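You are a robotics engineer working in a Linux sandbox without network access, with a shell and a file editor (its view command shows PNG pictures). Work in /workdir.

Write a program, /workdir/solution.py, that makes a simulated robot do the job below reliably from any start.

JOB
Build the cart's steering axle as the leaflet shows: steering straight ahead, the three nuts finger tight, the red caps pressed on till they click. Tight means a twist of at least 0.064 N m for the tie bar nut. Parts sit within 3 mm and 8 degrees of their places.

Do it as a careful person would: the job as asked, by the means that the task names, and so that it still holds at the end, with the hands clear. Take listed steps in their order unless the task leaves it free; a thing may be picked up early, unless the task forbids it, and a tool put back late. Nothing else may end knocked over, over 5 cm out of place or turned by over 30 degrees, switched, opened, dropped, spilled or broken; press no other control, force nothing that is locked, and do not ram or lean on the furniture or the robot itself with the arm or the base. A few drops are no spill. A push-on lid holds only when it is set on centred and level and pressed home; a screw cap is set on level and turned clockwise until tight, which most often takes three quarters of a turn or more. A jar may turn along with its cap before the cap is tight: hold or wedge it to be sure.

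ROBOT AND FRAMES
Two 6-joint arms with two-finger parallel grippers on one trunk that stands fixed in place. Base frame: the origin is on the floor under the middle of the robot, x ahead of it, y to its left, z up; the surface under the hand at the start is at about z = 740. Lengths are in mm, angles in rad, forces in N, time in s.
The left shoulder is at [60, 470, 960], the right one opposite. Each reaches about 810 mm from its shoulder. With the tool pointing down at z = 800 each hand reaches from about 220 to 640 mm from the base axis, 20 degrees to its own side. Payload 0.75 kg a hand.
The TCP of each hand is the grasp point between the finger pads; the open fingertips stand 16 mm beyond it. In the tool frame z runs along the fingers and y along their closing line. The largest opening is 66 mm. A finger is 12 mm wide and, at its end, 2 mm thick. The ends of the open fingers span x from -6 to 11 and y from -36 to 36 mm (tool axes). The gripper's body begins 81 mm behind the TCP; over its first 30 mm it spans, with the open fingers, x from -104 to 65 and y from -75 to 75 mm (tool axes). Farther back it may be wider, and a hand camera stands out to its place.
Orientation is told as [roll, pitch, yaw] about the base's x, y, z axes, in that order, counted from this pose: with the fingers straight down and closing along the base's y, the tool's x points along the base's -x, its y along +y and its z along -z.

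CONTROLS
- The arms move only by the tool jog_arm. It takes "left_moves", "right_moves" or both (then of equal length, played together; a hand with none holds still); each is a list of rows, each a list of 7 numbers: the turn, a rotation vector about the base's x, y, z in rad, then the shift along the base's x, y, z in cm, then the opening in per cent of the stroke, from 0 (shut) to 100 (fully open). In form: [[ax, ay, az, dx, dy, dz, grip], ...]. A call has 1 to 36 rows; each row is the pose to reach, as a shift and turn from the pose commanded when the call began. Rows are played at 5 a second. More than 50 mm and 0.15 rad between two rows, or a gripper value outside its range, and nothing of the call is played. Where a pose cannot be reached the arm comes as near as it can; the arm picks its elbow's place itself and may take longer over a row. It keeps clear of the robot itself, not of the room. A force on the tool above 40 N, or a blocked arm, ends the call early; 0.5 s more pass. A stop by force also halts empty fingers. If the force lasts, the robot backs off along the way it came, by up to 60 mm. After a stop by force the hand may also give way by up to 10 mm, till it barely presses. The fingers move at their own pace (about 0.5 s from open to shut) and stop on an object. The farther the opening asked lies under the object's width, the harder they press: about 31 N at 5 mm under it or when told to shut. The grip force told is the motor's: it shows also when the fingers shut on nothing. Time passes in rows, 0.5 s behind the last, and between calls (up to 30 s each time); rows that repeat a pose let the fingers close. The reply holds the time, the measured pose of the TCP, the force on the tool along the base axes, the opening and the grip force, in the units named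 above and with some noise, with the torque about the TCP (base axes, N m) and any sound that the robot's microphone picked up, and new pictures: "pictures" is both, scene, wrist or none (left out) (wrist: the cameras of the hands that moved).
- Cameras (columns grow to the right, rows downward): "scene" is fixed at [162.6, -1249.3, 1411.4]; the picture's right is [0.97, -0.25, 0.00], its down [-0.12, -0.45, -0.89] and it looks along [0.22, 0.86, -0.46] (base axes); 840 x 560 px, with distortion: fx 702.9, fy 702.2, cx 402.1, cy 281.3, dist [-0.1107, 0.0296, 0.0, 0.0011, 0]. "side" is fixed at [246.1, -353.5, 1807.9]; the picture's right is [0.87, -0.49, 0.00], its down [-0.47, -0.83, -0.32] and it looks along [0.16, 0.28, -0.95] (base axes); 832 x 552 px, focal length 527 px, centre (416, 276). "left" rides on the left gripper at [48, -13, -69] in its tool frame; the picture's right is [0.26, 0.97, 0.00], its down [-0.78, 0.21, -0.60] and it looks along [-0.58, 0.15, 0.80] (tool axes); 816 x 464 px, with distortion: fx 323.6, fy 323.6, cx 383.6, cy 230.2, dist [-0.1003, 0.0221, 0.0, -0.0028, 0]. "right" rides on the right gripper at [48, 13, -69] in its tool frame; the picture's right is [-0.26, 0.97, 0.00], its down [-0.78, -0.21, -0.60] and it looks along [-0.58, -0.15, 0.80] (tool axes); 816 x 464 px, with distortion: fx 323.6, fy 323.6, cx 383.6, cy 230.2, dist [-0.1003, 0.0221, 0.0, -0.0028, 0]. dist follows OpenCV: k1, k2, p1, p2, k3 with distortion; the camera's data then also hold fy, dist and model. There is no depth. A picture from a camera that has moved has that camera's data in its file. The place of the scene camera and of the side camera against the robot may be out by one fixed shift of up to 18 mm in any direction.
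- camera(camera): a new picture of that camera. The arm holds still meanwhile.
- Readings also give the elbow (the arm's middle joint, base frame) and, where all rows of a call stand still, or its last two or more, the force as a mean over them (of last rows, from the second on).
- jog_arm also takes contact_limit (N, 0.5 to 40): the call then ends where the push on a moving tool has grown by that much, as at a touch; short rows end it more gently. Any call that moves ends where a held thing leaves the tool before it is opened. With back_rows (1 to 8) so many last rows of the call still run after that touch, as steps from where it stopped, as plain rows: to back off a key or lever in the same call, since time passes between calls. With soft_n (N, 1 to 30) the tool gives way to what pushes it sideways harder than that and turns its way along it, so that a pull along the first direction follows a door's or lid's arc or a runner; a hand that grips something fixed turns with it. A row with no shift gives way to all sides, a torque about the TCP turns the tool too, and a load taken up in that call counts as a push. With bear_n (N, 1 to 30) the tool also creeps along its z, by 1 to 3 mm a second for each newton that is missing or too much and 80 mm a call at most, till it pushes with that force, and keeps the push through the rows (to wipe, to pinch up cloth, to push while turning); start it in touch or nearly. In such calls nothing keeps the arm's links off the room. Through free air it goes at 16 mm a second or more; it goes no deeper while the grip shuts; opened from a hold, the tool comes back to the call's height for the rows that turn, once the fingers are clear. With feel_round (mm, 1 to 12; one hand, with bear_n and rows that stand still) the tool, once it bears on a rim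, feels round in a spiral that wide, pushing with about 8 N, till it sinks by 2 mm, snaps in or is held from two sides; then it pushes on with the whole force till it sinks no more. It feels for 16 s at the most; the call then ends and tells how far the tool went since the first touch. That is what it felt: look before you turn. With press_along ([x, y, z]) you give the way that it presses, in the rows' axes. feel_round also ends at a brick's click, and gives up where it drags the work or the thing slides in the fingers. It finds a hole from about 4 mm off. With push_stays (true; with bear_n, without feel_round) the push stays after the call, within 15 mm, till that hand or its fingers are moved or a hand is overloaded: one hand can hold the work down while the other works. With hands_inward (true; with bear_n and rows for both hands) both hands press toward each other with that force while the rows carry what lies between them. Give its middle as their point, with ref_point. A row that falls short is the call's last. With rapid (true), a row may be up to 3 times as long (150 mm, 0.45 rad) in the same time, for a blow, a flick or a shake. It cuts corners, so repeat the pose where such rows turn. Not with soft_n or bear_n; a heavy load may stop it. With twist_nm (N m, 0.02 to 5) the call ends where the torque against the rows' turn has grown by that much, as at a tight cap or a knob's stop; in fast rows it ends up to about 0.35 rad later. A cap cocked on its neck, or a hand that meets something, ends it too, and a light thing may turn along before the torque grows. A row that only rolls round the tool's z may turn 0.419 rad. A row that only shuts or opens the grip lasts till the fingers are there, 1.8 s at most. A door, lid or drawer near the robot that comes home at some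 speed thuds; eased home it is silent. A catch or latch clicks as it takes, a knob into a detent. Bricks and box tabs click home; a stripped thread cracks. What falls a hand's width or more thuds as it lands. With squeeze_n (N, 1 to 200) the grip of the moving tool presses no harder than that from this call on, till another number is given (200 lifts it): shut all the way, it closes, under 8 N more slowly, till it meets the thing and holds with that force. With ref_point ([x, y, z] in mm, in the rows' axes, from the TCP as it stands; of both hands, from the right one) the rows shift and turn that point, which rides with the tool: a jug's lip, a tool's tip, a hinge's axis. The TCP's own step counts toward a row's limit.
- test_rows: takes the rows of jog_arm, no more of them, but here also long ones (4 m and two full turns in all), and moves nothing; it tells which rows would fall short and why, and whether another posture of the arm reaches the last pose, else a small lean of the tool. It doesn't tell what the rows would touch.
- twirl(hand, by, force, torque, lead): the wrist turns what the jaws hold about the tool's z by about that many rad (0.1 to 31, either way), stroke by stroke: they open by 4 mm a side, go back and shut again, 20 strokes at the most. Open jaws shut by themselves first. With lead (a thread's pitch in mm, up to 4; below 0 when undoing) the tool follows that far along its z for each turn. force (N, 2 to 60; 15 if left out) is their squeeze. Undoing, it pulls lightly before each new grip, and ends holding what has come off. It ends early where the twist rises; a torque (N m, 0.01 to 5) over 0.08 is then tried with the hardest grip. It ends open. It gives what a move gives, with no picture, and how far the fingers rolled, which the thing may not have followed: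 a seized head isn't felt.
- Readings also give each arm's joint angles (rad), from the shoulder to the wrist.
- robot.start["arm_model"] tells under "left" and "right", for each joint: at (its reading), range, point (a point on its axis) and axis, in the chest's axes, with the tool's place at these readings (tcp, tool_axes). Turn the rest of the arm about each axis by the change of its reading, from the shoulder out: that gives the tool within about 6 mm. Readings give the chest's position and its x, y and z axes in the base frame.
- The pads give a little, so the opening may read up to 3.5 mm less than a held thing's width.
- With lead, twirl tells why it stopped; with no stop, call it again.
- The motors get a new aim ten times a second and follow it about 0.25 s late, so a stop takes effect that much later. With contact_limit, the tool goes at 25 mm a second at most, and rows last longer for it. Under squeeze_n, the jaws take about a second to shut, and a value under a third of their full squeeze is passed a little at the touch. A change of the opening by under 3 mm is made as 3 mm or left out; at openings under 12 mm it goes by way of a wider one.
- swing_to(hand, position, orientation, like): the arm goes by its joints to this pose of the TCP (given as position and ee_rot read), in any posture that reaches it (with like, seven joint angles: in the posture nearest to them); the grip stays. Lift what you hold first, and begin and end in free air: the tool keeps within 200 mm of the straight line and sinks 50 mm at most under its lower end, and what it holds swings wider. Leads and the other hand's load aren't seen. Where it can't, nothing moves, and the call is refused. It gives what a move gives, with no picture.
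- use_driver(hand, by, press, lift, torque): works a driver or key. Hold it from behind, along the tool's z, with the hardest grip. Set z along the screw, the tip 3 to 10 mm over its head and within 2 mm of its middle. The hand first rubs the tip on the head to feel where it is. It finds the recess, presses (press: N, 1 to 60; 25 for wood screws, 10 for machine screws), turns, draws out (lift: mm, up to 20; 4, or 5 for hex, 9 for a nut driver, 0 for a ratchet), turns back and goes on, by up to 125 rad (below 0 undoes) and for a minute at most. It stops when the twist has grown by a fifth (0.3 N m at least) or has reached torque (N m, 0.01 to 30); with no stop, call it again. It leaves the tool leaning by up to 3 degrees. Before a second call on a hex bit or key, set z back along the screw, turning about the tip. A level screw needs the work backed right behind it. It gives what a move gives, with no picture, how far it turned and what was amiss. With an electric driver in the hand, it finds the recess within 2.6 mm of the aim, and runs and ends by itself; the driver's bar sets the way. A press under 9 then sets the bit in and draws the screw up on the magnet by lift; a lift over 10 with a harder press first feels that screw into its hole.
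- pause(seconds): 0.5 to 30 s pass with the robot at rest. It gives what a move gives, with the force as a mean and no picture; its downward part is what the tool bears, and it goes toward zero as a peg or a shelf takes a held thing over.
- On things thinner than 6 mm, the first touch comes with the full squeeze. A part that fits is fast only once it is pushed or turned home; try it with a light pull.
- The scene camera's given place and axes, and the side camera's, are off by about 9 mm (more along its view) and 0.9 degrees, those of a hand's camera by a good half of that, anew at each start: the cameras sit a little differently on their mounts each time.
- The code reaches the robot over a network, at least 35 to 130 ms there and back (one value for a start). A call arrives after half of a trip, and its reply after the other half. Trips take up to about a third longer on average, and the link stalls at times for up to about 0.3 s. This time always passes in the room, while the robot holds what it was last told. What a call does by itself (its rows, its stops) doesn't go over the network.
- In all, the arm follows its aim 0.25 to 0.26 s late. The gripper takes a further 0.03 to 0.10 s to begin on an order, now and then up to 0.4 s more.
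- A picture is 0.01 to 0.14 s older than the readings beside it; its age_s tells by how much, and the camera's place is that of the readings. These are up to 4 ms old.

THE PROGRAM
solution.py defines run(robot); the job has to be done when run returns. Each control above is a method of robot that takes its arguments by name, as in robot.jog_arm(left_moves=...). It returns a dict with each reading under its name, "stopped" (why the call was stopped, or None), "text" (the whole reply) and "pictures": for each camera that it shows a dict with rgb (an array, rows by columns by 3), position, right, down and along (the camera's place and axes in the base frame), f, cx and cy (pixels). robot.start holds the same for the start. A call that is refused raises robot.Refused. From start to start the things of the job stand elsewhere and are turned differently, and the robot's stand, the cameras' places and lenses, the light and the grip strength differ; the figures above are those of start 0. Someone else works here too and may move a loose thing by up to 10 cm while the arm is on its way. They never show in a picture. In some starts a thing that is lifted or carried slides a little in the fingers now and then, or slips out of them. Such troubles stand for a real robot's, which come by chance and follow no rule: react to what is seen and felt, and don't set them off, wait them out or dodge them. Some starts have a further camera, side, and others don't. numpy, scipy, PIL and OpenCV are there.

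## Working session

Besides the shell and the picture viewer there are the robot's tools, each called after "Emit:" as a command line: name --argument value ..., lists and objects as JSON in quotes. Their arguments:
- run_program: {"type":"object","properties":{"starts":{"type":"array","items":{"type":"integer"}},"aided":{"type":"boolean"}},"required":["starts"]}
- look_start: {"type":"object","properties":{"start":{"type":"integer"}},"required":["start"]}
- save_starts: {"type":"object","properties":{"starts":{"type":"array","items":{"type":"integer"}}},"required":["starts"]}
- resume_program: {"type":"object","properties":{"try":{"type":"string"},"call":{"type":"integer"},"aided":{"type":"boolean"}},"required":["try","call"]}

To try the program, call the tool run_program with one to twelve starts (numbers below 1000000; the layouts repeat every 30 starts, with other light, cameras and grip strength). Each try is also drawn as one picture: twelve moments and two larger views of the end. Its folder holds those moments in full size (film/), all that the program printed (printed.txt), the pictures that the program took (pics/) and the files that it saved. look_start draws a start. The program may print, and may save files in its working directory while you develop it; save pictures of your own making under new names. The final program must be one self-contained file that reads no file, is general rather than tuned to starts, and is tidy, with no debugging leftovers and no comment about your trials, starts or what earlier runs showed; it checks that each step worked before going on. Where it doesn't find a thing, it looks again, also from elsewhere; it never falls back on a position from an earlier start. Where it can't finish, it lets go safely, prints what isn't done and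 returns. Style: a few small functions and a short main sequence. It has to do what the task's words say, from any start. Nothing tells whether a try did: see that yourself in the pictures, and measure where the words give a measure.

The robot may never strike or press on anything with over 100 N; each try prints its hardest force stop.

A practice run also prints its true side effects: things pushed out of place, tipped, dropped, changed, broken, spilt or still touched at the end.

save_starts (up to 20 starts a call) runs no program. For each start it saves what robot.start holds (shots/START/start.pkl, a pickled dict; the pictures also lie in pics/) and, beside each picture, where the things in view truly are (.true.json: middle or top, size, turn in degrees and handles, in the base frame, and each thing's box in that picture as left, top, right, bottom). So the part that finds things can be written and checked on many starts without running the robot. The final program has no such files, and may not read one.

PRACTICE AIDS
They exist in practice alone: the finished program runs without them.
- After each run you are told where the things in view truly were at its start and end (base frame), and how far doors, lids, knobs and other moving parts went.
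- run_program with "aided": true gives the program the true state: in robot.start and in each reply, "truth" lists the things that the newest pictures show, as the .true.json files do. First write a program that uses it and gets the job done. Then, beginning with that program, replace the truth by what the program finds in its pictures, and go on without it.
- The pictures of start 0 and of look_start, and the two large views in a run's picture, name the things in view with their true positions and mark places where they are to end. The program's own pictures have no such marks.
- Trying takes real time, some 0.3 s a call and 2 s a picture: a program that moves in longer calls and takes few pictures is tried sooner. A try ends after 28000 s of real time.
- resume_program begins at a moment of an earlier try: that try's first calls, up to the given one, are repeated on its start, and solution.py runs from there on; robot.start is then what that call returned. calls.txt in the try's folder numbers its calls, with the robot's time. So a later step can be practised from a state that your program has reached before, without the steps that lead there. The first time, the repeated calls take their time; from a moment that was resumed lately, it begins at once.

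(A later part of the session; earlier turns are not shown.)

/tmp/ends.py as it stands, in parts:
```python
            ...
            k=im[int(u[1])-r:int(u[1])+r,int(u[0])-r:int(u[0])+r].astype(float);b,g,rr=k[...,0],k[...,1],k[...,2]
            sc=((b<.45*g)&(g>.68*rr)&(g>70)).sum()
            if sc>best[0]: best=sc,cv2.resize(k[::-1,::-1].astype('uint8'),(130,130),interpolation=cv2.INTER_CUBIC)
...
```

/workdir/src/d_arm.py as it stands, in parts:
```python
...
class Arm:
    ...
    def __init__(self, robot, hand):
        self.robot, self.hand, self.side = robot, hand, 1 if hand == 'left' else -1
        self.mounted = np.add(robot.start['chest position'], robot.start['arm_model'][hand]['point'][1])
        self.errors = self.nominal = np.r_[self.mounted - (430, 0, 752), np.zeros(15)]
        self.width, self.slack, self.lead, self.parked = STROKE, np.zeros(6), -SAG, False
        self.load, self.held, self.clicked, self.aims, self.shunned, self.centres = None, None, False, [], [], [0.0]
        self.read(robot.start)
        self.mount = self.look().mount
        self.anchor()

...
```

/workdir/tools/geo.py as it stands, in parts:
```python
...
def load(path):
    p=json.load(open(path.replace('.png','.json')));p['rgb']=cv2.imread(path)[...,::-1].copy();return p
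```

Emit:
run_program --starts '[300000,300001,300002,300003,300004,300005,300006,300007,300008,300009,300010,300011]'

```text
start 300000: the program ran to its end; ended at 1998 s after 961 calls; force stops 0; side effects: none; picture: runs/038_start300000/film.png
truly, at the start (base frame, mm): left steering knuckle middle [553.0, 240.0, 768.0], turned 54.0 degrees; right steering knuckle middle [601.0, -301.0, 768.0], turned 23.0 degrees; steering yoke middle [551.0, -456.0, 768.0], turned 80.0 degrees; steering tie bar middle [581.0, -50.0, 768.0], turned -90.0 degrees; thrust collar middle [397.0, 170.0, 756.0], turned 20.0 degrees; link spacer middle [361.0, 127.0, 757.0], turned -2.0 degrees; tie bar washer middle [385.0, -282.0, 762.0], turned -90.0 degrees; thrust collar middle [304.0, 253.0, 756.0], turned 137.0 degrees; link spacer middle [392.0, 262.0, 757.0], turned 93.0 degrees; tie bar washer middle [385.0, -334.0, 762.0], turned -90.0 degrees; thrust collar middle [315.0, 322.0, 756.0], turned -114.0 degrees; link spacer middle [433.0, 384.0, 748.0], turned 178.0 degrees; tie bar washer middle [385.0, -386.0, 762.0], turned -90.0 degrees; drawbar pin middle [286.0, -177.0, 762.0], turned -132.0 degrees; tie bar nut middle [410.0, -542.0, 744.0], turned 70.0 degrees; kingpin cap middle [527.0, 36.0, 759.0], turned -104.0 degrees
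truly, at the end (base frame, mm): left steering knuckle middle [466.0, 117.0, 800.0], turned -90.0 degrees; right steering knuckle middle [467.0, -217.0, 800.0], turned -89.0 degrees; steering yoke middle [426.0, -50.0, 801.0], turned -90.0 degrees; steering tie bar middle [508.0, -50.0, 801.0], turned -90.0 degrees; thrust collar middle [428.0, -50.0, 781.0], turned -71.0 degrees; link spacer middle [508.0, -190.0, 794.0], turned -40.0 degrees; tie bar washer middle [509.0, -189.0, 804.0], turned -76.0 degrees; thrust collar middle [429.0, -190.0, 781.0], turned 60.0 degrees; link spacer middle [508.0, -51.0, 794.0], turned 18.0 degrees; tie bar washer middle [508.0, 89.0, 804.0], turned -25.0 degrees; thrust collar middle [428.0, 90.0, 781.0], turned -130.0 degrees; link spacer middle [508.0, 89.0, 794.0], turned 97.0 degrees; tie bar washer middle [509.0, -50.0, 804.0], turned -79.0 degrees; drawbar pin middle [351.0, -50.0, 784.0], turned -133.0 degrees; tie bar nut middle [509.0, -189.0, 809.0], turned -178.0 degrees; kingpin cap middle [429.0, -190.0, 825.0], turned -141.0 degrees
Trying again, as the fingers have missed the yoke.
Trying again, as the spacer is not where it was seen.
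The steering axle is built.

start 300001: the program ran to its end; ended at 1893 s after 977 calls; force stops 0; side effects: none; picture: runs/038_start300001/film.png
truly, at the start (base frame, mm): left steering knuckle middle [521.0, 246.0, 768.0], turned -90.0 degrees; right steering knuckle middle [487.0, -295.0, 768.0], turned -66.0 degrees; steering yoke middle [534.0, -484.0, 764.0], turned 102.0 degrees; steering tie bar middle [581.0, -50.0, 768.0], turned -90.0 degrees; thrust collar middle [504.0, 18.0, 756.0], turned 57.0 degrees; link spacer middle [351.0, -67.0, 757.0], turned -104.0 degrees; tie bar washer middle [385.0, -282.0, 762.0], turned -90.0 degrees; thrust collar middle [296.0, 157.0, 756.0], turned -116.0 degrees; link spacer middle [307.0, 260.0, 757.0], turned -34.0 degrees; tie bar washer middle [385.0, -334.0, 762.0], turned -90.0 degrees; thrust collar middle [326.0, 384.0, 744.0], turned -169.0 degrees; link spacer middle [471.0, 323.0, 757.0], turned 55.0 degrees; tie bar washer middle [385.0, -386.0, 762.0], turned -90.0 degrees; drawbar pin middle [317.0, -234.0, 774.0], turned -69.0 degrees; tie bar nut middle [307.0, -411.0, 756.0], turned 76.0 degrees; kingpin cap middle [523.0, 174.0, 759.0], turned -74.0 degrees
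truly, at the end (base frame, mm): left steering knuckle middle [467.0, 117.0, 800.0], turned -91.0 degrees; right steering knuckle middle [467.0, -218.0, 800.0], turned -90.0 degrees; steering yoke middle [426.0, -50.0, 801.0], turned -91.0 degrees; steering tie bar middle [508.0, -51.0, 801.0], turned -90.0 degrees; thrust collar middle [428.0, 90.0, 781.0], turned -18.0 degrees; link spacer middle [508.0, -52.0, 794.0], turned -74.0 degrees; tie bar washer middle [508.0, -190.0, 804.0], turned -110.0 degrees; thrust collar middle [428.0, -190.0, 781.0], turned -151.0 degrees; link spacer middle [508.0, -190.0, 794.0], turned -92.0 degrees; tie bar washer middle [508.0, -51.0, 804.0], turned -71.0 degrees; thrust collar middle [428.0, -50.0, 781.0], turned -113.0 degrees; link spacer middle [507.0, 89.0, 794.0], turned -9.0 degrees; tie bar washer middle [508.0, 89.0, 804.0], turned -46.0 degrees; drawbar pin middle [351.0, -49.0, 784.0], turned -49.0 degrees; tie bar nut middle [508.0, 89.0, 809.0], turned 73.0 degrees; kingpin cap middle [428.0, -190.0, 825.0], turned -135.0 degrees
Trying again, as the tie bar does not go on its pin.
The steering axle is built.

start 300002: the program ran to its end; ended at 1853 s after 921 calls; force stops 0; side effects: none; picture: runs/038_start300002/film.png
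truly, at the start (base frame, mm): left steering knuckle middle [522.0, 246.0, 768.0], turned -90.0 degrees; right steering knuckle middle [520.0, -309.0, 768.0], turned -96.0 degrees; steering yoke middle [347.0, -492.0, 764.0], turned -71.0 degrees; steering tie bar middle [581.0, -50.0, 768.0], turned -90.0 degrees; thrust collar middle [534.0, 90.0, 756.0], turned -124.0 degrees; link spacer middle [298.0, 82.0, 757.0], turned -20.0 degrees; tie bar washer middle [385.0, -282.0, 762.0], turned -90.0 degrees; thrust collar middle [611.0, 98.0, 756.0], turned 43.0 degrees; link spacer middle [538.0, 182.0, 757.0], turned -26.0 degrees; tie bar washer middle [385.0, -334.0, 762.0], turned -90.0 degrees; thrust collar middle [438.0, 381.0, 752.0], turned -173.0 degrees; link spacer middle [316.0, 362.0, 757.0], turned -141.0 degrees; tie bar washer middle [385.0, -386.0, 762.0], turned -90.0 degrees; drawbar pin middle [280.0, -347.0, 762.0], turned 84.0 degrees; tie bar nut middle [609.0, -375.0, 756.0], turned 27.0 degrees; kingpin cap middle [300.0, 240.0, 759.0], turned 77.0 degrees
truly, at the end (base frame, mm): left steering knuckle middle [466.0, 118.0, 800.0], turned -90.0 degrees; right steering knuckle middle [467.0, -217.0, 800.0], turned -90.0 degrees; steering yoke middle [426.0, -50.0, 801.0], turned -90.0 degrees; steering tie bar middle [508.0, -50.0, 801.0], turned -90.0 degrees; thrust collar middle [429.0, -190.0, 781.0], turned -147.0 degrees; link spacer middle [508.0, -190.0, 794.0], turned -8.0 degrees; tie bar washer middle [509.0, -190.0, 804.0], turned -75.0 degrees; thrust collar middle [428.0, 90.0, 781.0], turned -86.0 degrees; link spacer middle [507.0, 91.0, 794.0], turned -51.0 degrees; tie bar washer middle [508.0, 91.0, 804.0], turned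 -49.0 degrees; link spacer middle [508.0, -50.0, 794.0], turned -172.0 degrees; tie bar washer middle [509.0, -50.0, 804.0], turned -74.0 degrees; drawbar pin middle [351.0, -49.0, 784.0], turned 118.0 degrees; tie bar nut middle [508.0, -50.0, 809.0], turned 121.0 degrees; kingpin cap middle [428.0, 90.0, 825.0], turned 86.0 degrees; tie bar nut middle [508.0, 90.0, 809.0], turned -153.0 degrees
Trying again, as the spacer has turned between the fingers.
The steering axle is built.

start 300003: the program ran to its end; ended at 2335 s after 1088 calls; force stops 0; side effects: none; picture: runs/038_start300003/film.png
truly, at the start (base frame, mm): left steering knuckle middle [339.0, 199.0, 768.0], turned -1.0 degrees; right steering knuckle middle [607.0, -400.0, 768.0], turned -47.0 degrees; steering yoke middle [428.0, -488.0, 764.0], turned 107.0 degrees; steering tie bar middle [581.0, -50.0, 768.0], turned -90.0 degrees; thrust collar middle [288.0, -74.0, 752.0], turned -164.0 degrees; link spacer middle [337.0, 68.0, 757.0], turned -16.0 degrees; tie bar washer middle [385.0, -282.0, 762.0], turned -90.0 degrees; thrust collar middle [387.0, 281.0, 756.0], turned -18.0 degrees; link spacer middle [598.0, 196.0, 757.0], turned 133.0 degrees; tie bar washer middle [385.0, -334.0, 762.0], turned -90.0 degrees; thrust collar middle [382.0, 367.0, 756.0], turned 87.0 degrees; link spacer middle [301.0, 383.0, 748.0], turned 167.0 degrees; tie bar washer middle [385.0, -386.0, 762.0], turned -90.0 degrees; drawbar pin middle [284.0, -338.0, 762.0], turned 140.0 degrees; tie bar nut middle [301.0, -489.0, 744.0], turned -171.0 degrees; kingpin cap middle [348.0, -14.0, 759.0], turned -44.0 degrees
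truly, at the end (base frame, mm): left steering knuckle middle [466.0, 118.0, 800.0], turned -90.0 degrees; right steering knuckle middle [466.0, -218.0, 800.0], turned -91.0 degrees; steering yoke middle [426.0, -49.0, 801.0], turned -91.0 degrees; steering tie bar middle [508.0, -50.0, 801.0], turned -90.0 degrees; thrust collar middle [428.0, 91.0, 781.0], turned 115.0 degrees; link spacer middle [508.0, -50.0, 794.0], turned -107.0 degrees; tie bar washer middle [508.0, -191.0, 804.0], turned -95.0 degrees; thrust collar middle [428.0, -49.0, 781.0], turned 148.0 degrees; link spacer middle [508.0, -191.0, 794.0], turned 59.0 degrees; tie bar washer middle [508.0, 90.0, 804.0], turned -32.0 degrees; thrust collar middle [428.0, -189.0, 781.0], turned 66.0 degrees; link spacer middle [507.0, 91.0, 794.0], turned -170.0 degrees; tie bar washer middle [508.0, -51.0, 804.0], turned -58.0 degrees; drawbar pin middle [351.0, -48.0, 784.0], turned 156.0 degrees; tie bar nut middle [508.0, 90.0, 809.0], turned 145.0 degrees; kingpin cap middle [428.0, -189.0, 825.0], turned -76.0 degrees
Trying again, as the spacer is not where it was seen.
Trying again, as the spacer is not where it was seen.
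Trying again, as the fingers have missed the tie bar.
Trying again, as the fingers have missed the tie bar.
The steering axle is built.

start 300004: the program ran to its end; ended at 2230 s after 999 calls; force stops 0; side effects: none; picture: runs/038_start300004/film.png
truly, at the start (base frame, mm): left steering knuckle middle [536.0, 244.0, 768.0], turned -90.0 degrees; right steering knuckle middle [577.0, -351.0, 768.0], turned 9.0 degrees; steering yoke middle [441.0, -492.0, 763.0], turned -76.0 degrees; steering tie bar middle [581.0, -50.0, 768.0], turned -90.0 degrees; thrust collar middle [339.0, 272.0, 756.0], turned -26.0 degrees; link spacer middle [309.0, 218.0, 757.0], turned 149.0 degrees; tie bar washer middle [385.0, -282.0, 762.0], turned -90.0 degrees; thrust collar middle [477.0, 175.0, 756.0], turned 3.0 degrees; link spacer middle [547.0, 160.0, 757.0], turned -85.0 degrees; tie bar washer middle [385.0, -334.0, 762.0], turned -90.0 degrees; thrust collar middle [415.0, 297.0, 756.0], turned 101.0 degrees; link spacer middle [279.0, 145.0, 745.0], turned -146.0 degrees; tie bar washer middle [385.0, -386.0, 762.0], turned -90.0 degrees; drawbar pin middle [283.0, -248.0, 762.0], turned -74.0 degrees; tie bar nut middle [275.0, -325.0, 744.0], turned -31.0 degrees; kingpin cap middle [263.0, 87.0, 747.0], turned -26.0 degrees
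truly, at the end (base frame, mm): left steering knuckle middle [467.0, 117.0, 800.0], turned -91.0 degrees; right steering knuckle middle [467.0, -217.0, 800.0], turned -89.0 degrees; steering yoke middle [427.0, -50.0, 801.0], turned -91.0 degrees; steering tie bar middle [509.0, -50.0, 801.0], turned -90.0 degrees; thrust collar middle [429.0, -189.0, 781.0], turned -66.0 degrees; link spacer middle [509.0, -190.0, 794.0], turned 84.0 degrees; tie bar washer middle [509.0, -190.0, 804.0], turned -105.0 degrees; thrust collar middle [429.0, 91.0, 781.0], turned 61.0 degrees; link spacer middle [508.0, 89.0, 794.0], turned -147.0 degrees; tie bar washer middle [509.0, -50.0, 804.0], turned -69.0 degrees; thrust collar middle [429.0, -50.0, 781.0], turned -110.0 degrees; link spacer middle [509.0, -51.0, 794.0], turned -174.0 degrees; tie bar washer middle [509.0, 90.0, 804.0], turned -34.0 degrees; drawbar pin middle [351.0, -49.0, 784.0], turned -68.0 degrees; tie bar nut middle [509.0, -51.0, 809.0], turned -117.0 degrees; kingpin cap middle [429.0, 90.0, 825.0], turned -64.0 degrees
The steering axle is built.

start 300005: the program ran to its end; ended at 1757 s after 907 calls; force stops 0; side effects: none; picture: runs/038_start300005/film.png
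truly, at the start (base frame, mm): left steering knuckle middle [472.0, 246.0, 768.0], turned -90.0 degrees; right steering knuckle middle [551.0, -335.0, 768.0], turned -22.0 degrees; steering yoke middle [442.0, -484.0, 764.0], turned 81.0 degrees; steering tie bar middle [531.0, -50.0, 768.0], turned -90.0 degrees; thrust collar middle [469.0, 35.0, 756.0], turned -113.0 degrees; link spacer middle [530.0, 158.0, 757.0], turned -92.0 degrees; tie bar washer middle [335.0, -282.0, 762.0], turned -90.0 degrees; thrust collar middle [385.0, 274.0, 756.0], turned 134.0 degrees; link spacer middle [433.0, 182.0, 757.0], turned 112.0 degrees; tie bar washer middle [335.0, -334.0, 762.0], turned -90.0 degrees; thrust collar middle [357.0, 367.0, 756.0], turned -172.0 degrees; link spacer middle [408.0, 412.0, 745.0], turned -116.0 degrees; tie bar washer middle [335.0, -386.0, 762.0], turned -90.0 degrees; drawbar pin middle [233.0, -327.0, 762.0], turned -35.0 degrees; tie bar nut middle [416.0, -330.0, 756.0], turned 129.0 degrees; kingpin cap middle [300.0, 48.0, 759.0], turned 11.0 degrees
truly, at the end (base frame, mm): left steering knuckle middle [417.0, 118.0, 800.0], turned -90.0 degrees; right steering knuckle middle [418.0, -216.0, 800.0], turned -89.0 degrees; steering yoke middle [377.0, -50.0, 801.0], turned -90.0 degrees; steering tie bar middle [459.0, -49.0, 801.0], turned -90.0 degrees; thrust collar middle [379.0, 91.0, 781.0], turned -109.0 degrees; link spacer middle [459.0, -49.0, 794.0], turned -127.0 degrees; tie bar washer middle [459.0, -49.0, 804.0], turned -74.0 degrees; thrust collar middle [379.0, -190.0, 781.0], turned 90.0 degrees; link spacer middle [458.0, 91.0, 794.0], turned 107.0 degrees; tie bar washer middle [459.0, 91.0, 804.0],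 turned -46.0 degrees; thrust collar middle [379.0, -50.0, 781.0], turned 138.0 degrees; link spacer middle [459.0, -189.0, 794.0], turned 130.0 degrees; tie bar washer middle [459.0, -188.0, 804.0], turned -83.0 degrees; drawbar pin middle [302.0, -49.0, 784.0], turned -7.0 degrees; tie bar nut middle [459.0, 90.0, 809.0], turned 167.0 degrees; kingpin cap middle [379.0, -190.0, 825.0], turned -15.0 degrees
Trying again, as the right knuckle is not where it was seen.
The steering axle is built.

start 300006: the program ran to its end; ended at 1919 s after 964 calls; force stops 0; side effects: none; picture: runs/038_start300006/film.png
truly, at the start (base frame, mm): left steering knuckle middle [529.0, 215.0, 768.0], turned 117.0 degrees; right steering knuckle middle [613.0, -417.0, 768.0], turned -97.0 degrees; steering yoke middle [421.0, -521.0, 756.0], turned 110.0 degrees; steering tie bar middle [581.0, -50.0, 768.0], turned -90.0 degrees; thrust collar middle [618.0, 169.0, 752.0], turned 95.0 degrees; link spacer middle [601.0, 76.0, 757.0], turned -153.0 degrees; tie bar washer middle [385.0, -282.0, 762.0], turned -90.0 degrees; thrust collar middle [285.0, 272.0, 751.0], turned -64.0 degrees; link spacer middle [441.0, 264.0, 757.0], turned -15.0 degrees; tie bar washer middle [385.0, -334.0, 762.0], turned -90.0 degrees; thrust collar middle [321.0, 388.0, 744.0], turned 145.0 degrees; link spacer middle [322.0, 348.0, 757.0], turned 6.0 degrees; tie bar washer middle [385.0, -386.0, 762.0], turned -90.0 degrees; drawbar pin middle [284.0, -75.0, 762.0], turned -130.0 degrees; tie bar nut middle [497.0, -407.0, 756.0], turned -98.0 degrees; kingpin cap middle [339.0, -38.0, 759.0], turned -48.0 degrees
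truly, at the end (base frame, mm): left steering knuckle middle [467.0, 117.0, 800.0], turned -91.0 degrees; right steering knuckle middle [466.0, -217.0, 800.0], turned -90.0 degrees; steering yoke middle [426.0, -49.0, 801.0], turned -91.0 degrees; steering tie bar middle [508.0, -50.0, 801.0], turned -90.0 degrees; thrust collar middle [428.0, 91.0, 781.0], turned 14.0 degrees; link spacer middle [507.0, 89.0, 794.0], turned 101.0 degrees; tie bar washer middle [508.0, 90.0, 804.0], turned -56.0 degrees; thrust collar middle [428.0, -49.0, 781.0], turned 127.0 degrees; tie bar washer middle [508.0, -50.0, 804.0], turned -84.0 degrees; thrust collar middle [428.0, -189.0, 781.0], turned 55.0 degrees; link spacer middle [508.0, -50.0, 794.0], turned -54.0 degrees; tie bar washer middle [508.0, -190.0, 804.0], turned -69.0 degrees; drawbar pin middle [350.0, -48.0, 784.0], turned -131.0 degrees; tie bar nut middle [508.0, 89.0, 809.0], turned -96.0 degrees; kingpin cap middle [428.0, 91.0, 825.0], turned 17.0 degrees; tie bar nut middle [508.0, -51.0, 809.0], turned 122.0 degrees
Trying again, as the thrust collar is not where it was seen.
The steering axle is built.

start 300007: the program ran to its end; ended at 1896 s after 956 calls; force stops 0; side effects: none; picture: runs/038_start300007/film.png
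truly, at the start (base frame, mm): left steering knuckle middle [539.0, 251.0, 768.0], turned -117.0 degrees; right steering knuckle middle [565.0, -326.0, 768.0], turned -133.0 degrees; steering yoke middle [445.0, -517.0, 756.0], turned 74.0 degrees; steering tie bar middle [581.0, -50.0, 768.0], turned -90.0 degrees; thrust collar middle [540.0, -70.0, 756.0], turned -6.0 degrees; link spacer middle [266.0, 282.0, 745.0], turned 155.0 degrees; tie bar washer middle [385.0, -282.0, 762.0], turned -90.0 degrees; thrust collar middle [527.0, 151.0, 756.0], turned -137.0 degrees; link spacer middle [416.0, 290.0, 757.0], turned 124.0 degrees; tie bar washer middle [385.0, -334.0, 762.0], turned -90.0 degrees; thrust collar middle [297.0, 336.0, 756.0], turned -158.0 degrees; link spacer middle [345.0, 357.0, 757.0], turned 22.0 degrees; tie bar washer middle [385.0, -386.0, 762.0], turned -90.0 degrees; drawbar pin middle [432.0, -280.0, 774.0], turned 171.0 degrees; tie bar nut middle [344.0, -341.0, 756.0], turned 25.0 degrees; kingpin cap middle [630.0, 125.0, 751.0], turned -101.0 degrees
truly, at the end (base frame, mm): left steering knuckle middle [467.0, 118.0, 800.0], turned -90.0 degrees; right steering knuckle middle [468.0, -217.0, 800.0], turned -89.0 degrees; steering yoke middle [427.0, -50.0, 801.0], turned -89.0 degrees; steering tie bar middle [509.0, -49.0, 801.0], turned -90.0 degrees; thrust collar middle [429.0, -190.0, 781.0], turned 128.0 degrees; link spacer middle [508.0, 91.0, 794.0], turned 80.0 degrees; tie bar washer middle [509.0, -49.0, 804.0], turned -71.0 degrees; thrust collar middle [428.0, 90.0, 781.0], turned -118.0 degrees; link spacer middle [508.0, -189.0, 794.0], turned 32.0 degrees; tie bar washer middle [509.0, 91.0, 804.0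], turned -23.0 degrees; thrust collar middle [429.0, -50.0, 781.0], turned -31.0 degrees; link spacer middle [509.0, -49.0, 794.0], turned -5.0 degrees; tie bar washer middle [509.0, -189.0, 804.0], turned -51.0 degrees; drawbar pin middle [351.0, -51.0, 784.0], turned -108.0 degrees; kingpin cap middle [429.0, -50.0, 825.0], turned 109.0 degrees; tie bar nut middle [509.0, -49.0, 809.0], turned -63.0 degrees
Trying again, as the drawbar pin lay under the steering.
The steering axle is built.

start 300008: the program ran to its end; ended at 1943 s after 961 calls; force stops 0; side effects: none; picture: runs/038_start300008/film.png
truly, at the start (base frame, mm): left steering knuckle middle [469.0, 289.0, 768.0], turned 36.0 degrees; right steering knuckle middle [480.0, -333.0, 768.0], turned -179.0 degrees; steering yoke middle [444.0, -515.0, 763.0], turned -50.0 degrees; steering tie bar middle [581.0, -50.0, 768.0], turned -90.0 degrees; thrust collar middle [547.0, 20.0, 756.0], turned -80.0 degrees; link spacer middle [340.0, 165.0, 757.0], turned -111.0 degrees; tie bar washer middle [385.0, -282.0, 762.0], turned -90.0 degrees; thrust collar middle [387.0, 152.0, 756.0], turned 168.0 degrees; link spacer middle [259.0, 185.0, 748.0], turned 125.0 degrees; tie bar washer middle [385.0, -334.0, 762.0], turned -90.0 degrees; thrust collar middle [293.0, 384.0, 744.0], turned 140.0 degrees; link spacer middle [321.0, 396.0, 745.0], turned 140.0 degrees; tie bar washer middle [385.0, -386.0, 762.0], turned -90.0 degrees; drawbar pin middle [332.0, -196.0, 774.0], turned -139.0 degrees; tie bar nut middle [418.0, -384.0, 756.0], turned 40.0 degrees; kingpin cap middle [563.0, 137.0, 759.0], turned 99.0 degrees
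truly, at the end (base frame, mm): left steering knuckle middle [467.0, 116.0, 800.0], turned -91.0 degrees; right steering knuckle middle [467.0, -218.0, 800.0], turned -91.0 degrees; steering yoke middle [426.0, -50.0, 801.0], turned -90.0 degrees; steering tie bar middle [508.0, -51.0, 801.0], turned -90.0 degrees; thrust collar middle [428.0, 90.0, 781.0], turned 30.0 degrees; link spacer middle [509.0, -51.0, 794.0], turned -133.0 degrees; tie bar washer middle [508.0, 89.0, 804.0], turned -9.0 degrees; thrust collar middle [429.0, -190.0, 781.0], turned 143.0 degrees; link spacer middle [508.0, 88.0, 794.0], turned -40.0 degrees; tie bar washer middle [508.0, -192.0, 804.0], turned -75.0 degrees; thrust collar middle [429.0, -50.0, 781.0], turned 43.0 degrees; link spacer middle [508.0, -191.0, 794.0], turned 35.0 degrees; tie bar washer middle [509.0, -51.0, 804.0], turned -55.0 degrees; drawbar pin middle [351.0, -51.0, 784.0], turned -127.0 degrees; tie bar nut middle [508.0, 88.0, 809.0], turned 4.0 degrees; kingpin cap middle [428.0, -50.0, 825.0], turned 56.0 degrees
Trying again, as the fingers have missed the thrust collar.
Trying again, as the spacer has turned between the fingers.
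The steering axle is built.

start 300009: the program ran to its end; ended at 2157 s after 1056 calls; force stops 0; side effects: none; picture: runs/038_start300009/film.png
truly, at the start (base frame, mm): left steering knuckle middle [556.0, 256.0, 768.0], turned -167.0 degrees; right steering knuckle middle [507.0, -317.0, 768.0], turned -165.0 degrees; steering yoke middle [542.0, -523.0, 763.0], turned -128.0 degrees; steering tie bar middle [581.0, -50.0, 768.0], turned -90.0 degrees; thrust collar middle [581.0, 161.0, 756.0], turned 69.0 degrees; link spacer middle [458.0, 181.0, 757.0], turned 24.0 degrees; tie bar washer middle [385.0, -282.0, 762.0], turned -90.0 degrees; thrust collar middle [303.0, 274.0, 756.0], turned 130.0 degrees; link spacer middle [314.0, -29.0, 757.0], turned 111.0 degrees; tie bar washer middle [385.0, -334.0, 762.0], turned -90.0 degrees; thrust collar middle [421.0, 295.0, 756.0], turned -79.0 degrees; link spacer middle [326.0, 408.0, 745.0], turned -78.0 degrees; tie bar washer middle [385.0, -386.0, 762.0], turned -90.0 degrees; drawbar pin middle [307.0, -199.0, 774.0], turned -126.0 degrees; tie bar nut middle [430.0, -487.0, 744.0], turned -91.0 degrees; kingpin cap middle [255.0, -106.0, 747.0], turned -162.0 degrees
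truly, at the end (base frame, mm): left steering knuckle middle [467.0, 118.0, 800.0], turned -90.0 degrees; right steering knuckle middle [466.0, -218.0, 800.0], turned -91.0 degrees; steering yoke middle [426.0, -50.0, 801.0], turned -90.0 degrees; steering tie bar middle [508.0, -50.0, 801.0], turned -90.0 degrees; thrust collar middle [428.0, 90.0, 781.0], turned 65.0 degrees; link spacer middle [508.0, 90.0, 794.0], turned 1.0 degrees; tie bar washer middle [508.0, -51.0, 804.0], turned -63.0 degrees; thrust collar middle [428.0, -190.0, 781.0], turned 79.0 degrees; link spacer middle [508.0, -190.0, 794.0], turned 47.0 degrees; tie bar washer middle [508.0, -191.0, 804.0], turned -66.0 degrees; thrust collar middle [428.0, -50.0, 781.0], turned 61.0 degrees; link spacer middle [508.0, -50.0, 794.0], turned -150.0 degrees; tie bar washer middle [508.0, 89.0, 804.0], turned -51.0 degrees; drawbar pin middle [351.0, -49.0, 784.0], turned -113.0 degrees; tie bar nut middle [508.0, -191.0, 809.0], turned -115.0 degrees; kingpin cap middle [428.0, 90.0, 825.0], turned 151.0 degrees
Trying again, as the yoke is not where it was seen.
The steering axle is built.

start 300010: the program ran to its end; ended at 1781 s after 897 calls; force stops 0; side effects: none; picture: runs/038_start300010/film.png
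truly, at the start (base frame, mm): left steering knuckle middle [576.0, 204.0, 768.0], turned 15.0 degrees; right steering knuckle middle [522.0, -345.0, 768.0], turned -90.0 degrees; steering yoke middle [560.0, -432.0, 768.0], turned -90.0 degrees; steering tie bar middle [581.0, -50.0, 768.0], turned -90.0 degrees; thrust collar middle [504.0, -56.0, 756.0], turned -178.0 degrees; link spacer middle [298.0, 214.0, 757.0], turned 140.0 degrees; tie bar washer middle [385.0, -282.0, 762.0], turned -90.0 degrees; thrust collar middle [332.0, -53.0, 756.0], turned 21.0 degrees; link spacer middle [412.0, 258.0, 757.0], turned -146.0 degrees; tie bar washer middle [385.0, -334.0, 762.0], turned -90.0 degrees; thrust collar middle [349.0, 391.0, 744.0], turned 42.0 degrees; link spacer middle [312.0, 296.0, 757.0], turned -68.0 degrees; tie bar washer middle [385.0, -386.0, 762.0], turned -90.0 degrees; drawbar pin middle [278.0, -41.0, 762.0], turned 41.0 degrees; tie bar nut middle [551.0, -489.0, 744.0], turned -92.0 degrees; kingpin cap middle [527.0, 103.0, 759.0], turned -161.0 degrees
truly, at the end (base frame, mm): left steering knuckle middle [467.0, 117.0, 800.0], turned -91.0 degrees; right steering knuckle middle [468.0, -217.0, 800.0], turned -89.0 degrees; steering yoke middle [427.0, -50.0, 801.0], turned -90.0 degrees; steering tie bar middle [509.0, -50.0, 801.0], turned -90.0 degrees; thrust collar middle [429.0, -50.0, 781.0], turned -134.0 degrees; link spacer middle [508.0, 89.0, 794.0], turned 106.0 degrees; tie bar washer middle [509.0, -190.0, 804.0], turned -148.0 degrees; thrust collar middle [429.0, -190.0, 781.0], turned 3.0 degrees; link spacer middle [508.0, -189.0, 794.0], turned 150.0 degrees; tie bar washer middle [508.0, 90.0, 804.0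], turned -13.0 degrees; thrust collar middle [429.0, 90.0, 781.0], turned 71.0 degrees; link spacer middle [509.0, -50.0, 794.0], turned -48.0 degrees; tie bar washer middle [509.0, -50.0, 804.0], turned -62.0 degrees; drawbar pin middle [352.0, -49.0, 784.0], turned 48.0 degrees; tie bar nut middle [509.0, -50.0, 809.0], turned -58.0 degrees; kingpin cap middle [429.0, 90.0, 825.0], turned 178.0 degrees
Trying again, as the fingers have missed the nut.
The steering axle is built.

start 300011: the program ran to its end; ended at 2224 s after 1077 calls; force stops 0; side effects: none; picture: runs/038_start300011/film.png
truly, at the start (base frame, mm): left steering knuckle middle [493.0, 316.0, 768.0], turned 102.0 degrees; right steering knuckle middle [566.0, -467.0, 756.0], turned -95.0 degrees; steering yoke middle [367.0, -438.0, 763.0], turned 98.0 degrees; steering tie bar middle [581.0, 0.0, 768.0], turned -90.0 degrees; thrust collar middle [345.0, 26.0, 756.0], turned -35.0 degrees; link spacer middle [520.0, 130.0, 757.0], turned 91.0 degrees; tie bar washer middle [385.0, -232.0, 762.0], turned -90.0 degrees; thrust collar middle [414.0, 196.0, 756.0], turned -180.0 degrees; link spacer middle [507.0, 208.0, 757.0], turned 40.0 degrees; tie bar washer middle [385.0, -284.0, 762.0], turned -90.0 degrees; thrust collar middle [460.0, 419.0, 756.0], turned 57.0 degrees; link spacer middle [367.0, 410.0, 757.0], turned -139.0 degrees; tie bar washer middle [385.0, -336.0, 762.0], turned -90.0 degrees; drawbar pin middle [294.0, -142.0, 774.0], turned 17.0 degrees; tie bar nut middle [533.0, -358.0, 756.0], turned -51.0 degrees; kingpin cap middle [404.0, 308.0, 759.0], turned 60.0 degrees
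truly, at the end (base frame, mm): left steering knuckle middle [467.0, 167.0, 800.0], turned -91.0 degrees; right steering knuckle middle [467.0, -167.0, 800.0], turned -90.0 degrees; steering yoke middle [426.0, 0.0, 801.0], turned -91.0 degrees; steering tie bar middle [508.0, 0.0, 801.0], turned -90.0 degrees; thrust collar middle [428.0, -140.0, 781.0], turned -70.0 degrees; link spacer middle [508.0, 139.0, 794.0], turned 76.0 degrees; tie bar washer middle [508.0, 139.0, 804.0], turned -29.0 degrees; thrust collar middle [428.0, 0.0, 781.0], turned -140.0 degrees; link spacer middle [508.0, -1.0, 794.0], turned 14.0 degrees; thrust collar middle [428.0, 140.0, 781.0], turned 2.0 degrees; link spacer middle [508.0, -140.0, 794.0], turned 64.0 degrees; tie bar washer middle [508.0, 0.0, 804.0], turned -57.0 degrees; drawbar pin middle [351.0, 1.0, 784.0], turned 16.0 degrees; tie bar nut middle [508.0, 139.0, 809.0], turned -53.0 degrees; kingpin cap middle [428.0, 0.0, 825.0], turned 49.0 degrees; tie bar nut middle [508.0, -140.0, 809.0], turned -58.0 degrees
Trying again, as the yoke does not go on its pin.
Trying again, as the red cap is not where it was seen.
Trying again, as the spacer has turned between the fingers.
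The steering axle is built.
```

```bash
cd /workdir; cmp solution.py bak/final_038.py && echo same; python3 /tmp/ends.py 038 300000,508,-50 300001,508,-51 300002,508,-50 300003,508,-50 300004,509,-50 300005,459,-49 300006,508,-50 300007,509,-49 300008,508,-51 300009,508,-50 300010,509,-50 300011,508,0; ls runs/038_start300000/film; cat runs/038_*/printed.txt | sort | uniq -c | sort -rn
```

```text
same
00_0s.png
01_53s.png
02_108s.png
03_194s.png
04_300s.png
05_461s.png
06_716s.png
07_931s.png
08_1148s.png
09_1350s.png
10_1662s.png
11_1998s.png
     12 The steering axle is built.
      3 Trying again, as the spacer is not where it was seen.
      3 Trying again, as the spacer has turned between the fingers.
      2 Trying again, as the fingers have missed the tie bar.
      1 Trying again, as the yoke is not where it was seen.
      1 Trying again, as the yoke does not go on its pin.
      1 Trying again, as the tie bar does not go on its pin.
      1 Trying again, as the thrust collar is not where it was seen.
      1 Trying again, as the right knuckle is not where it was seen.
      1 Trying again, as the red cap is not where it was seen.
      1 Trying again, as the fingers have missed the yoke.
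      1 Trying again, as the fingers have missed the thrust collar.
      1 Trying again, as the fingers have missed the nut.
      1 Trying again, as the drawbar pin lay under the steering.
```

View /workdir/v/a.png

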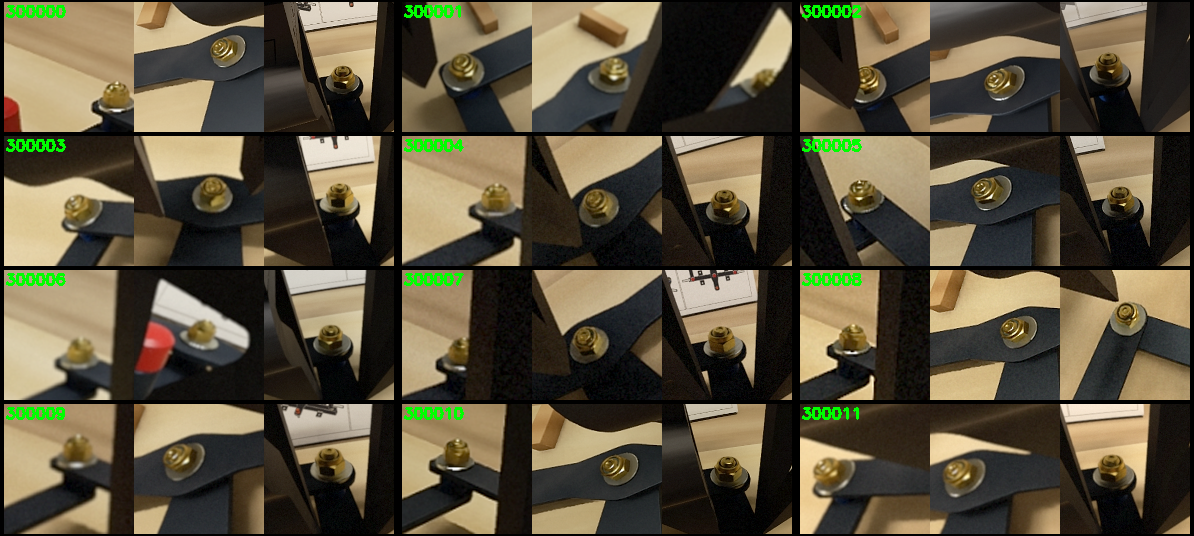

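```bash
cd /workdir && python3 - <<'E'
import cv2,glob,os,json,numpy as np
ims=[]
for s in range(300000,300012):
    f=sorted(glob.glob(f'runs/038_start{s}/film/*.png'))[-1];im=cv2.imread(f)
    b,g,r=[im[...,i].astype(int) for i in range(3)]
    m=(r>90)&(g<.38*r)&(b<.38*r);m[:,int(im.shape[1]*.55):]=0
    ys,xs=np.nonzero(m);cy,cx=int(np.median(ys))+10,int(np.median(xs))+15
    k=np.pad(im,((100,100),(100,100),(0,0)))[cy+100-52:cy+100+52,cx+100-70:cx+100+70]
    k=cv2.resize((255*(k/255.)**.7).astype('u1'),None,fx=3,fy=3,interpolation=cv2.INTER_CUBIC);cv2.putText(k,str(s),(5,20),0,.7,(0,255,0),2);ims.append(k)
sheet=np.vstack([np.hstack(ims[i:i+4]) for i in range(0,12,4)])
fs=sorted(glob.glob('runs/038_start300001/pics/*.png'),key=lambda p:int(os.path.basename(p).split('_')[0]))[-26:];row=[]
for f in fs:
    c=json.load(open(f[:-4]+'.json'));im=cv2.imread(f)
    v=np.array([c['right'],c['down'],c['along']])@(np.array([508,-191,809.])-c['position'])
    if v[2]<40: continue
    u=cv2.projectPoints(v[None],np.zeros(3),np.zeros(3),np.array([[c['f'],0,c['cx']],[0,c['f'],c['cy']],[0,0,1.]]),np.array(c.get('dist',[0]*5),float))[0].ravel()
    r=int(50*c['f']/v[2])
    if not(0<u[0]<816 and 0<u[1]<464): continue
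    k=np.pad(im,((r,r),(r,r),(0,0)))[int(u[1]):int(u[1])+2*r,int(u[0]):int(u[0])+2*r]
    row.append((255*(cv2.resize(k[::-1,::-1],(210,210),interpolation=cv2.INTER_CUBIC)/255.)**.7).astype('u1'))
row=(row[-8:]+[np.zeros((210,210,3),'u1')]*8)[:8]
cv2.imwrite('v/a.png',np.vstack([sheet,np.hstack(row)]))
E
```

```text
(no output)
```

View /workdir/v/a.png

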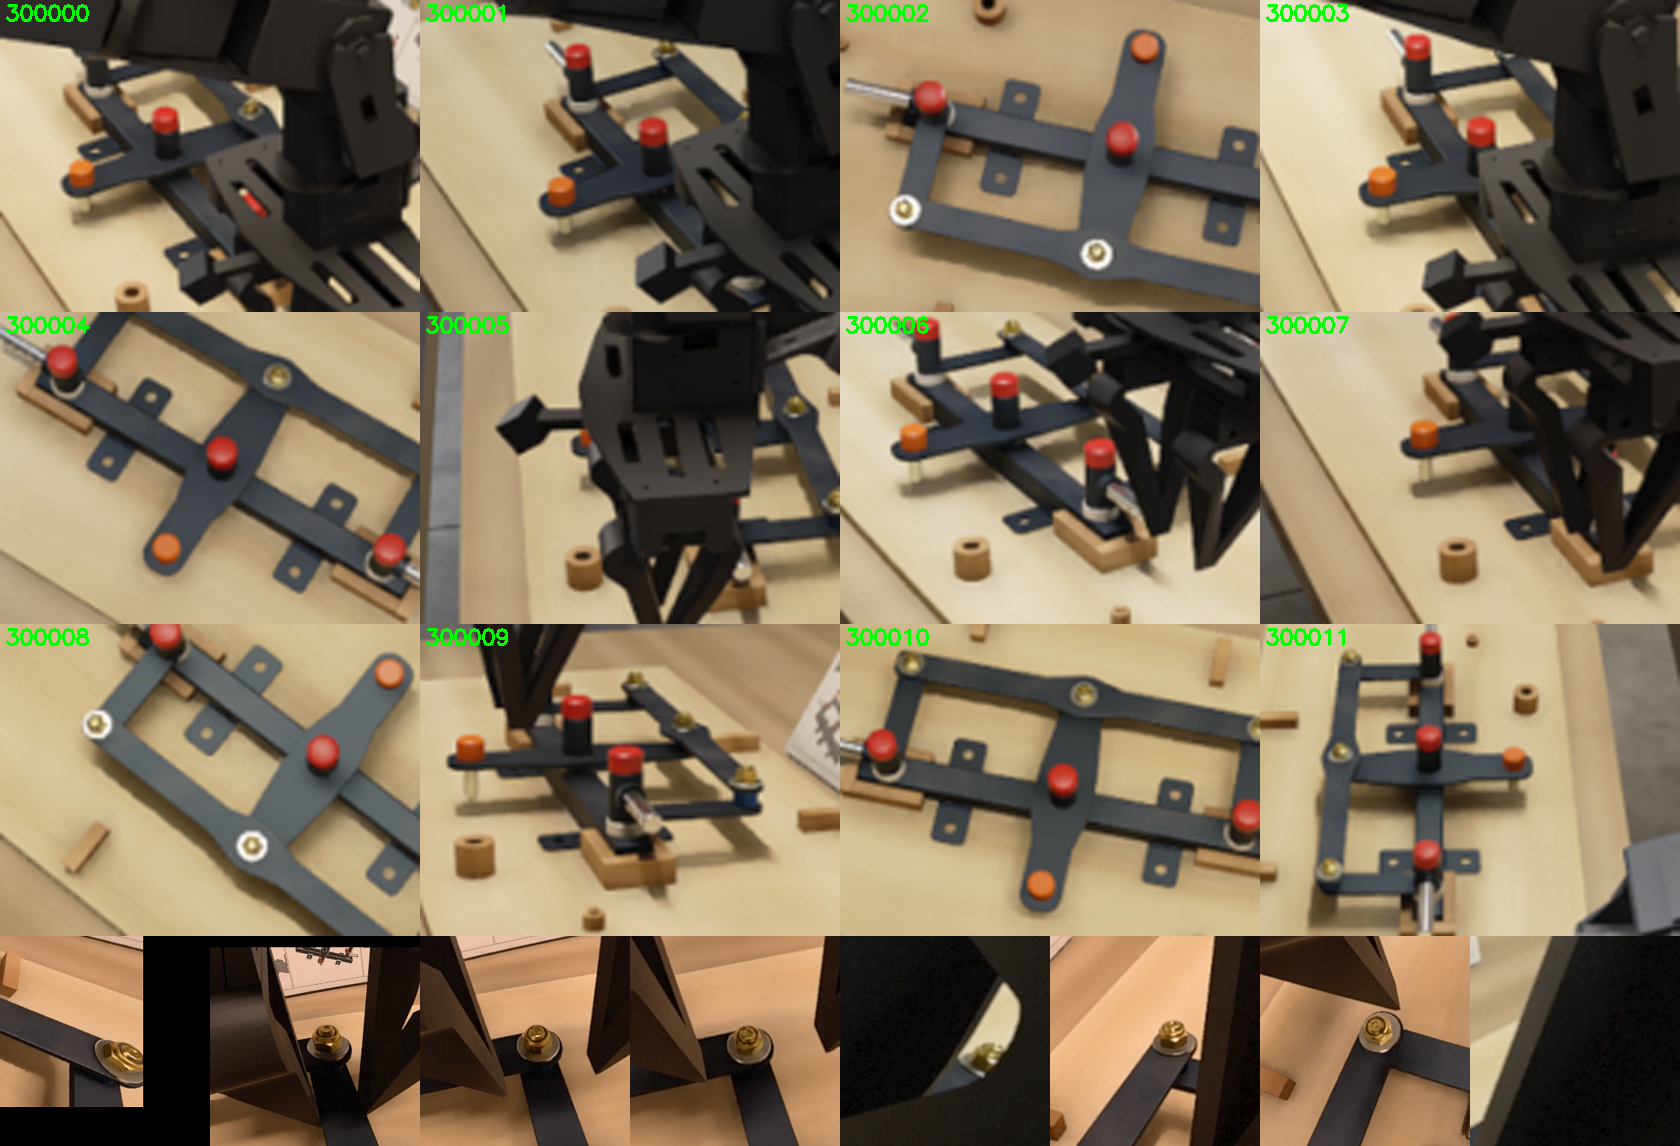

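```bash
cd /workdir && sed -e 's/809\.\]/822.]/' -e 's/sc=((b<.45\*g)&(g>.68\*rr)&(g>70)).sum()/sc=((g<.45*rr)\&(b<.45*rr)\&(b>.6*g)\&(rr>70)).sum()/' -e 's/\[-26:\]/[-40:]/' /tmp/ends.py > /tmp/caps.py && python3 /tmp/caps.py 038 300000,428,-50 300001,428,-50 300002,428,-50 300003,428,-49 300004,429,-50 300005,379,-50 300006,428,-49 300007,429,-50 300008,428,-50 300009,428,-50 300010,429,-50 300011,428,0; grep -n '#\|"""' solution.py | grep -i 'start [0-9]\|run [0-9]\|trial\|earlier run\|debug\|todo'; grep -n 'truth\|pickle\|imwrite' solution.py; cmp solution.py runs/038_start300000/solution.py && echo 'solution.py is the one that ran'
```

```text
solution.py is the one that ran
```

View /workdir/v/a.png

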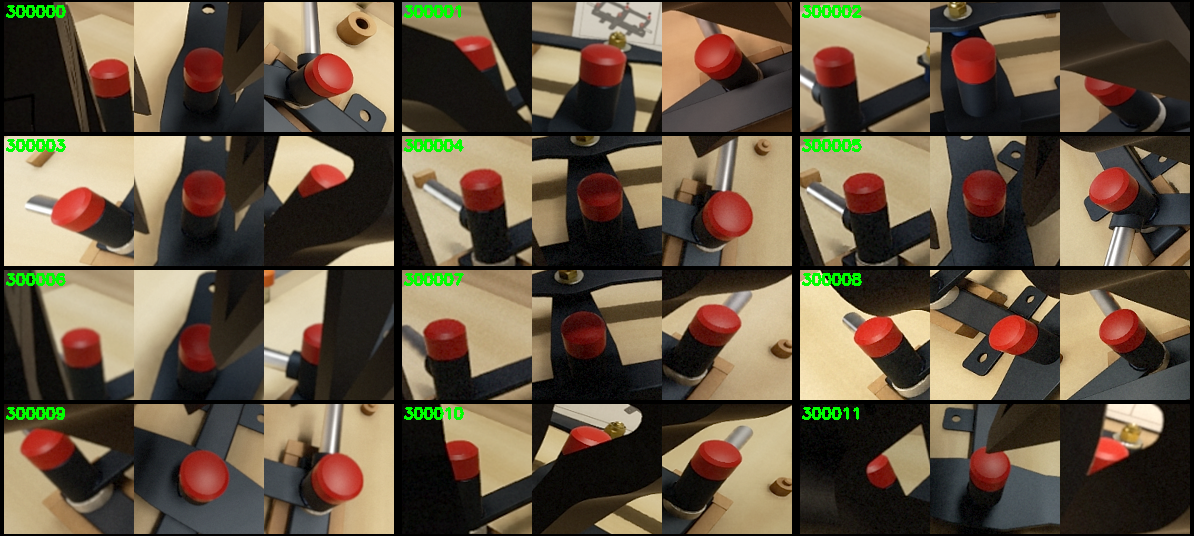

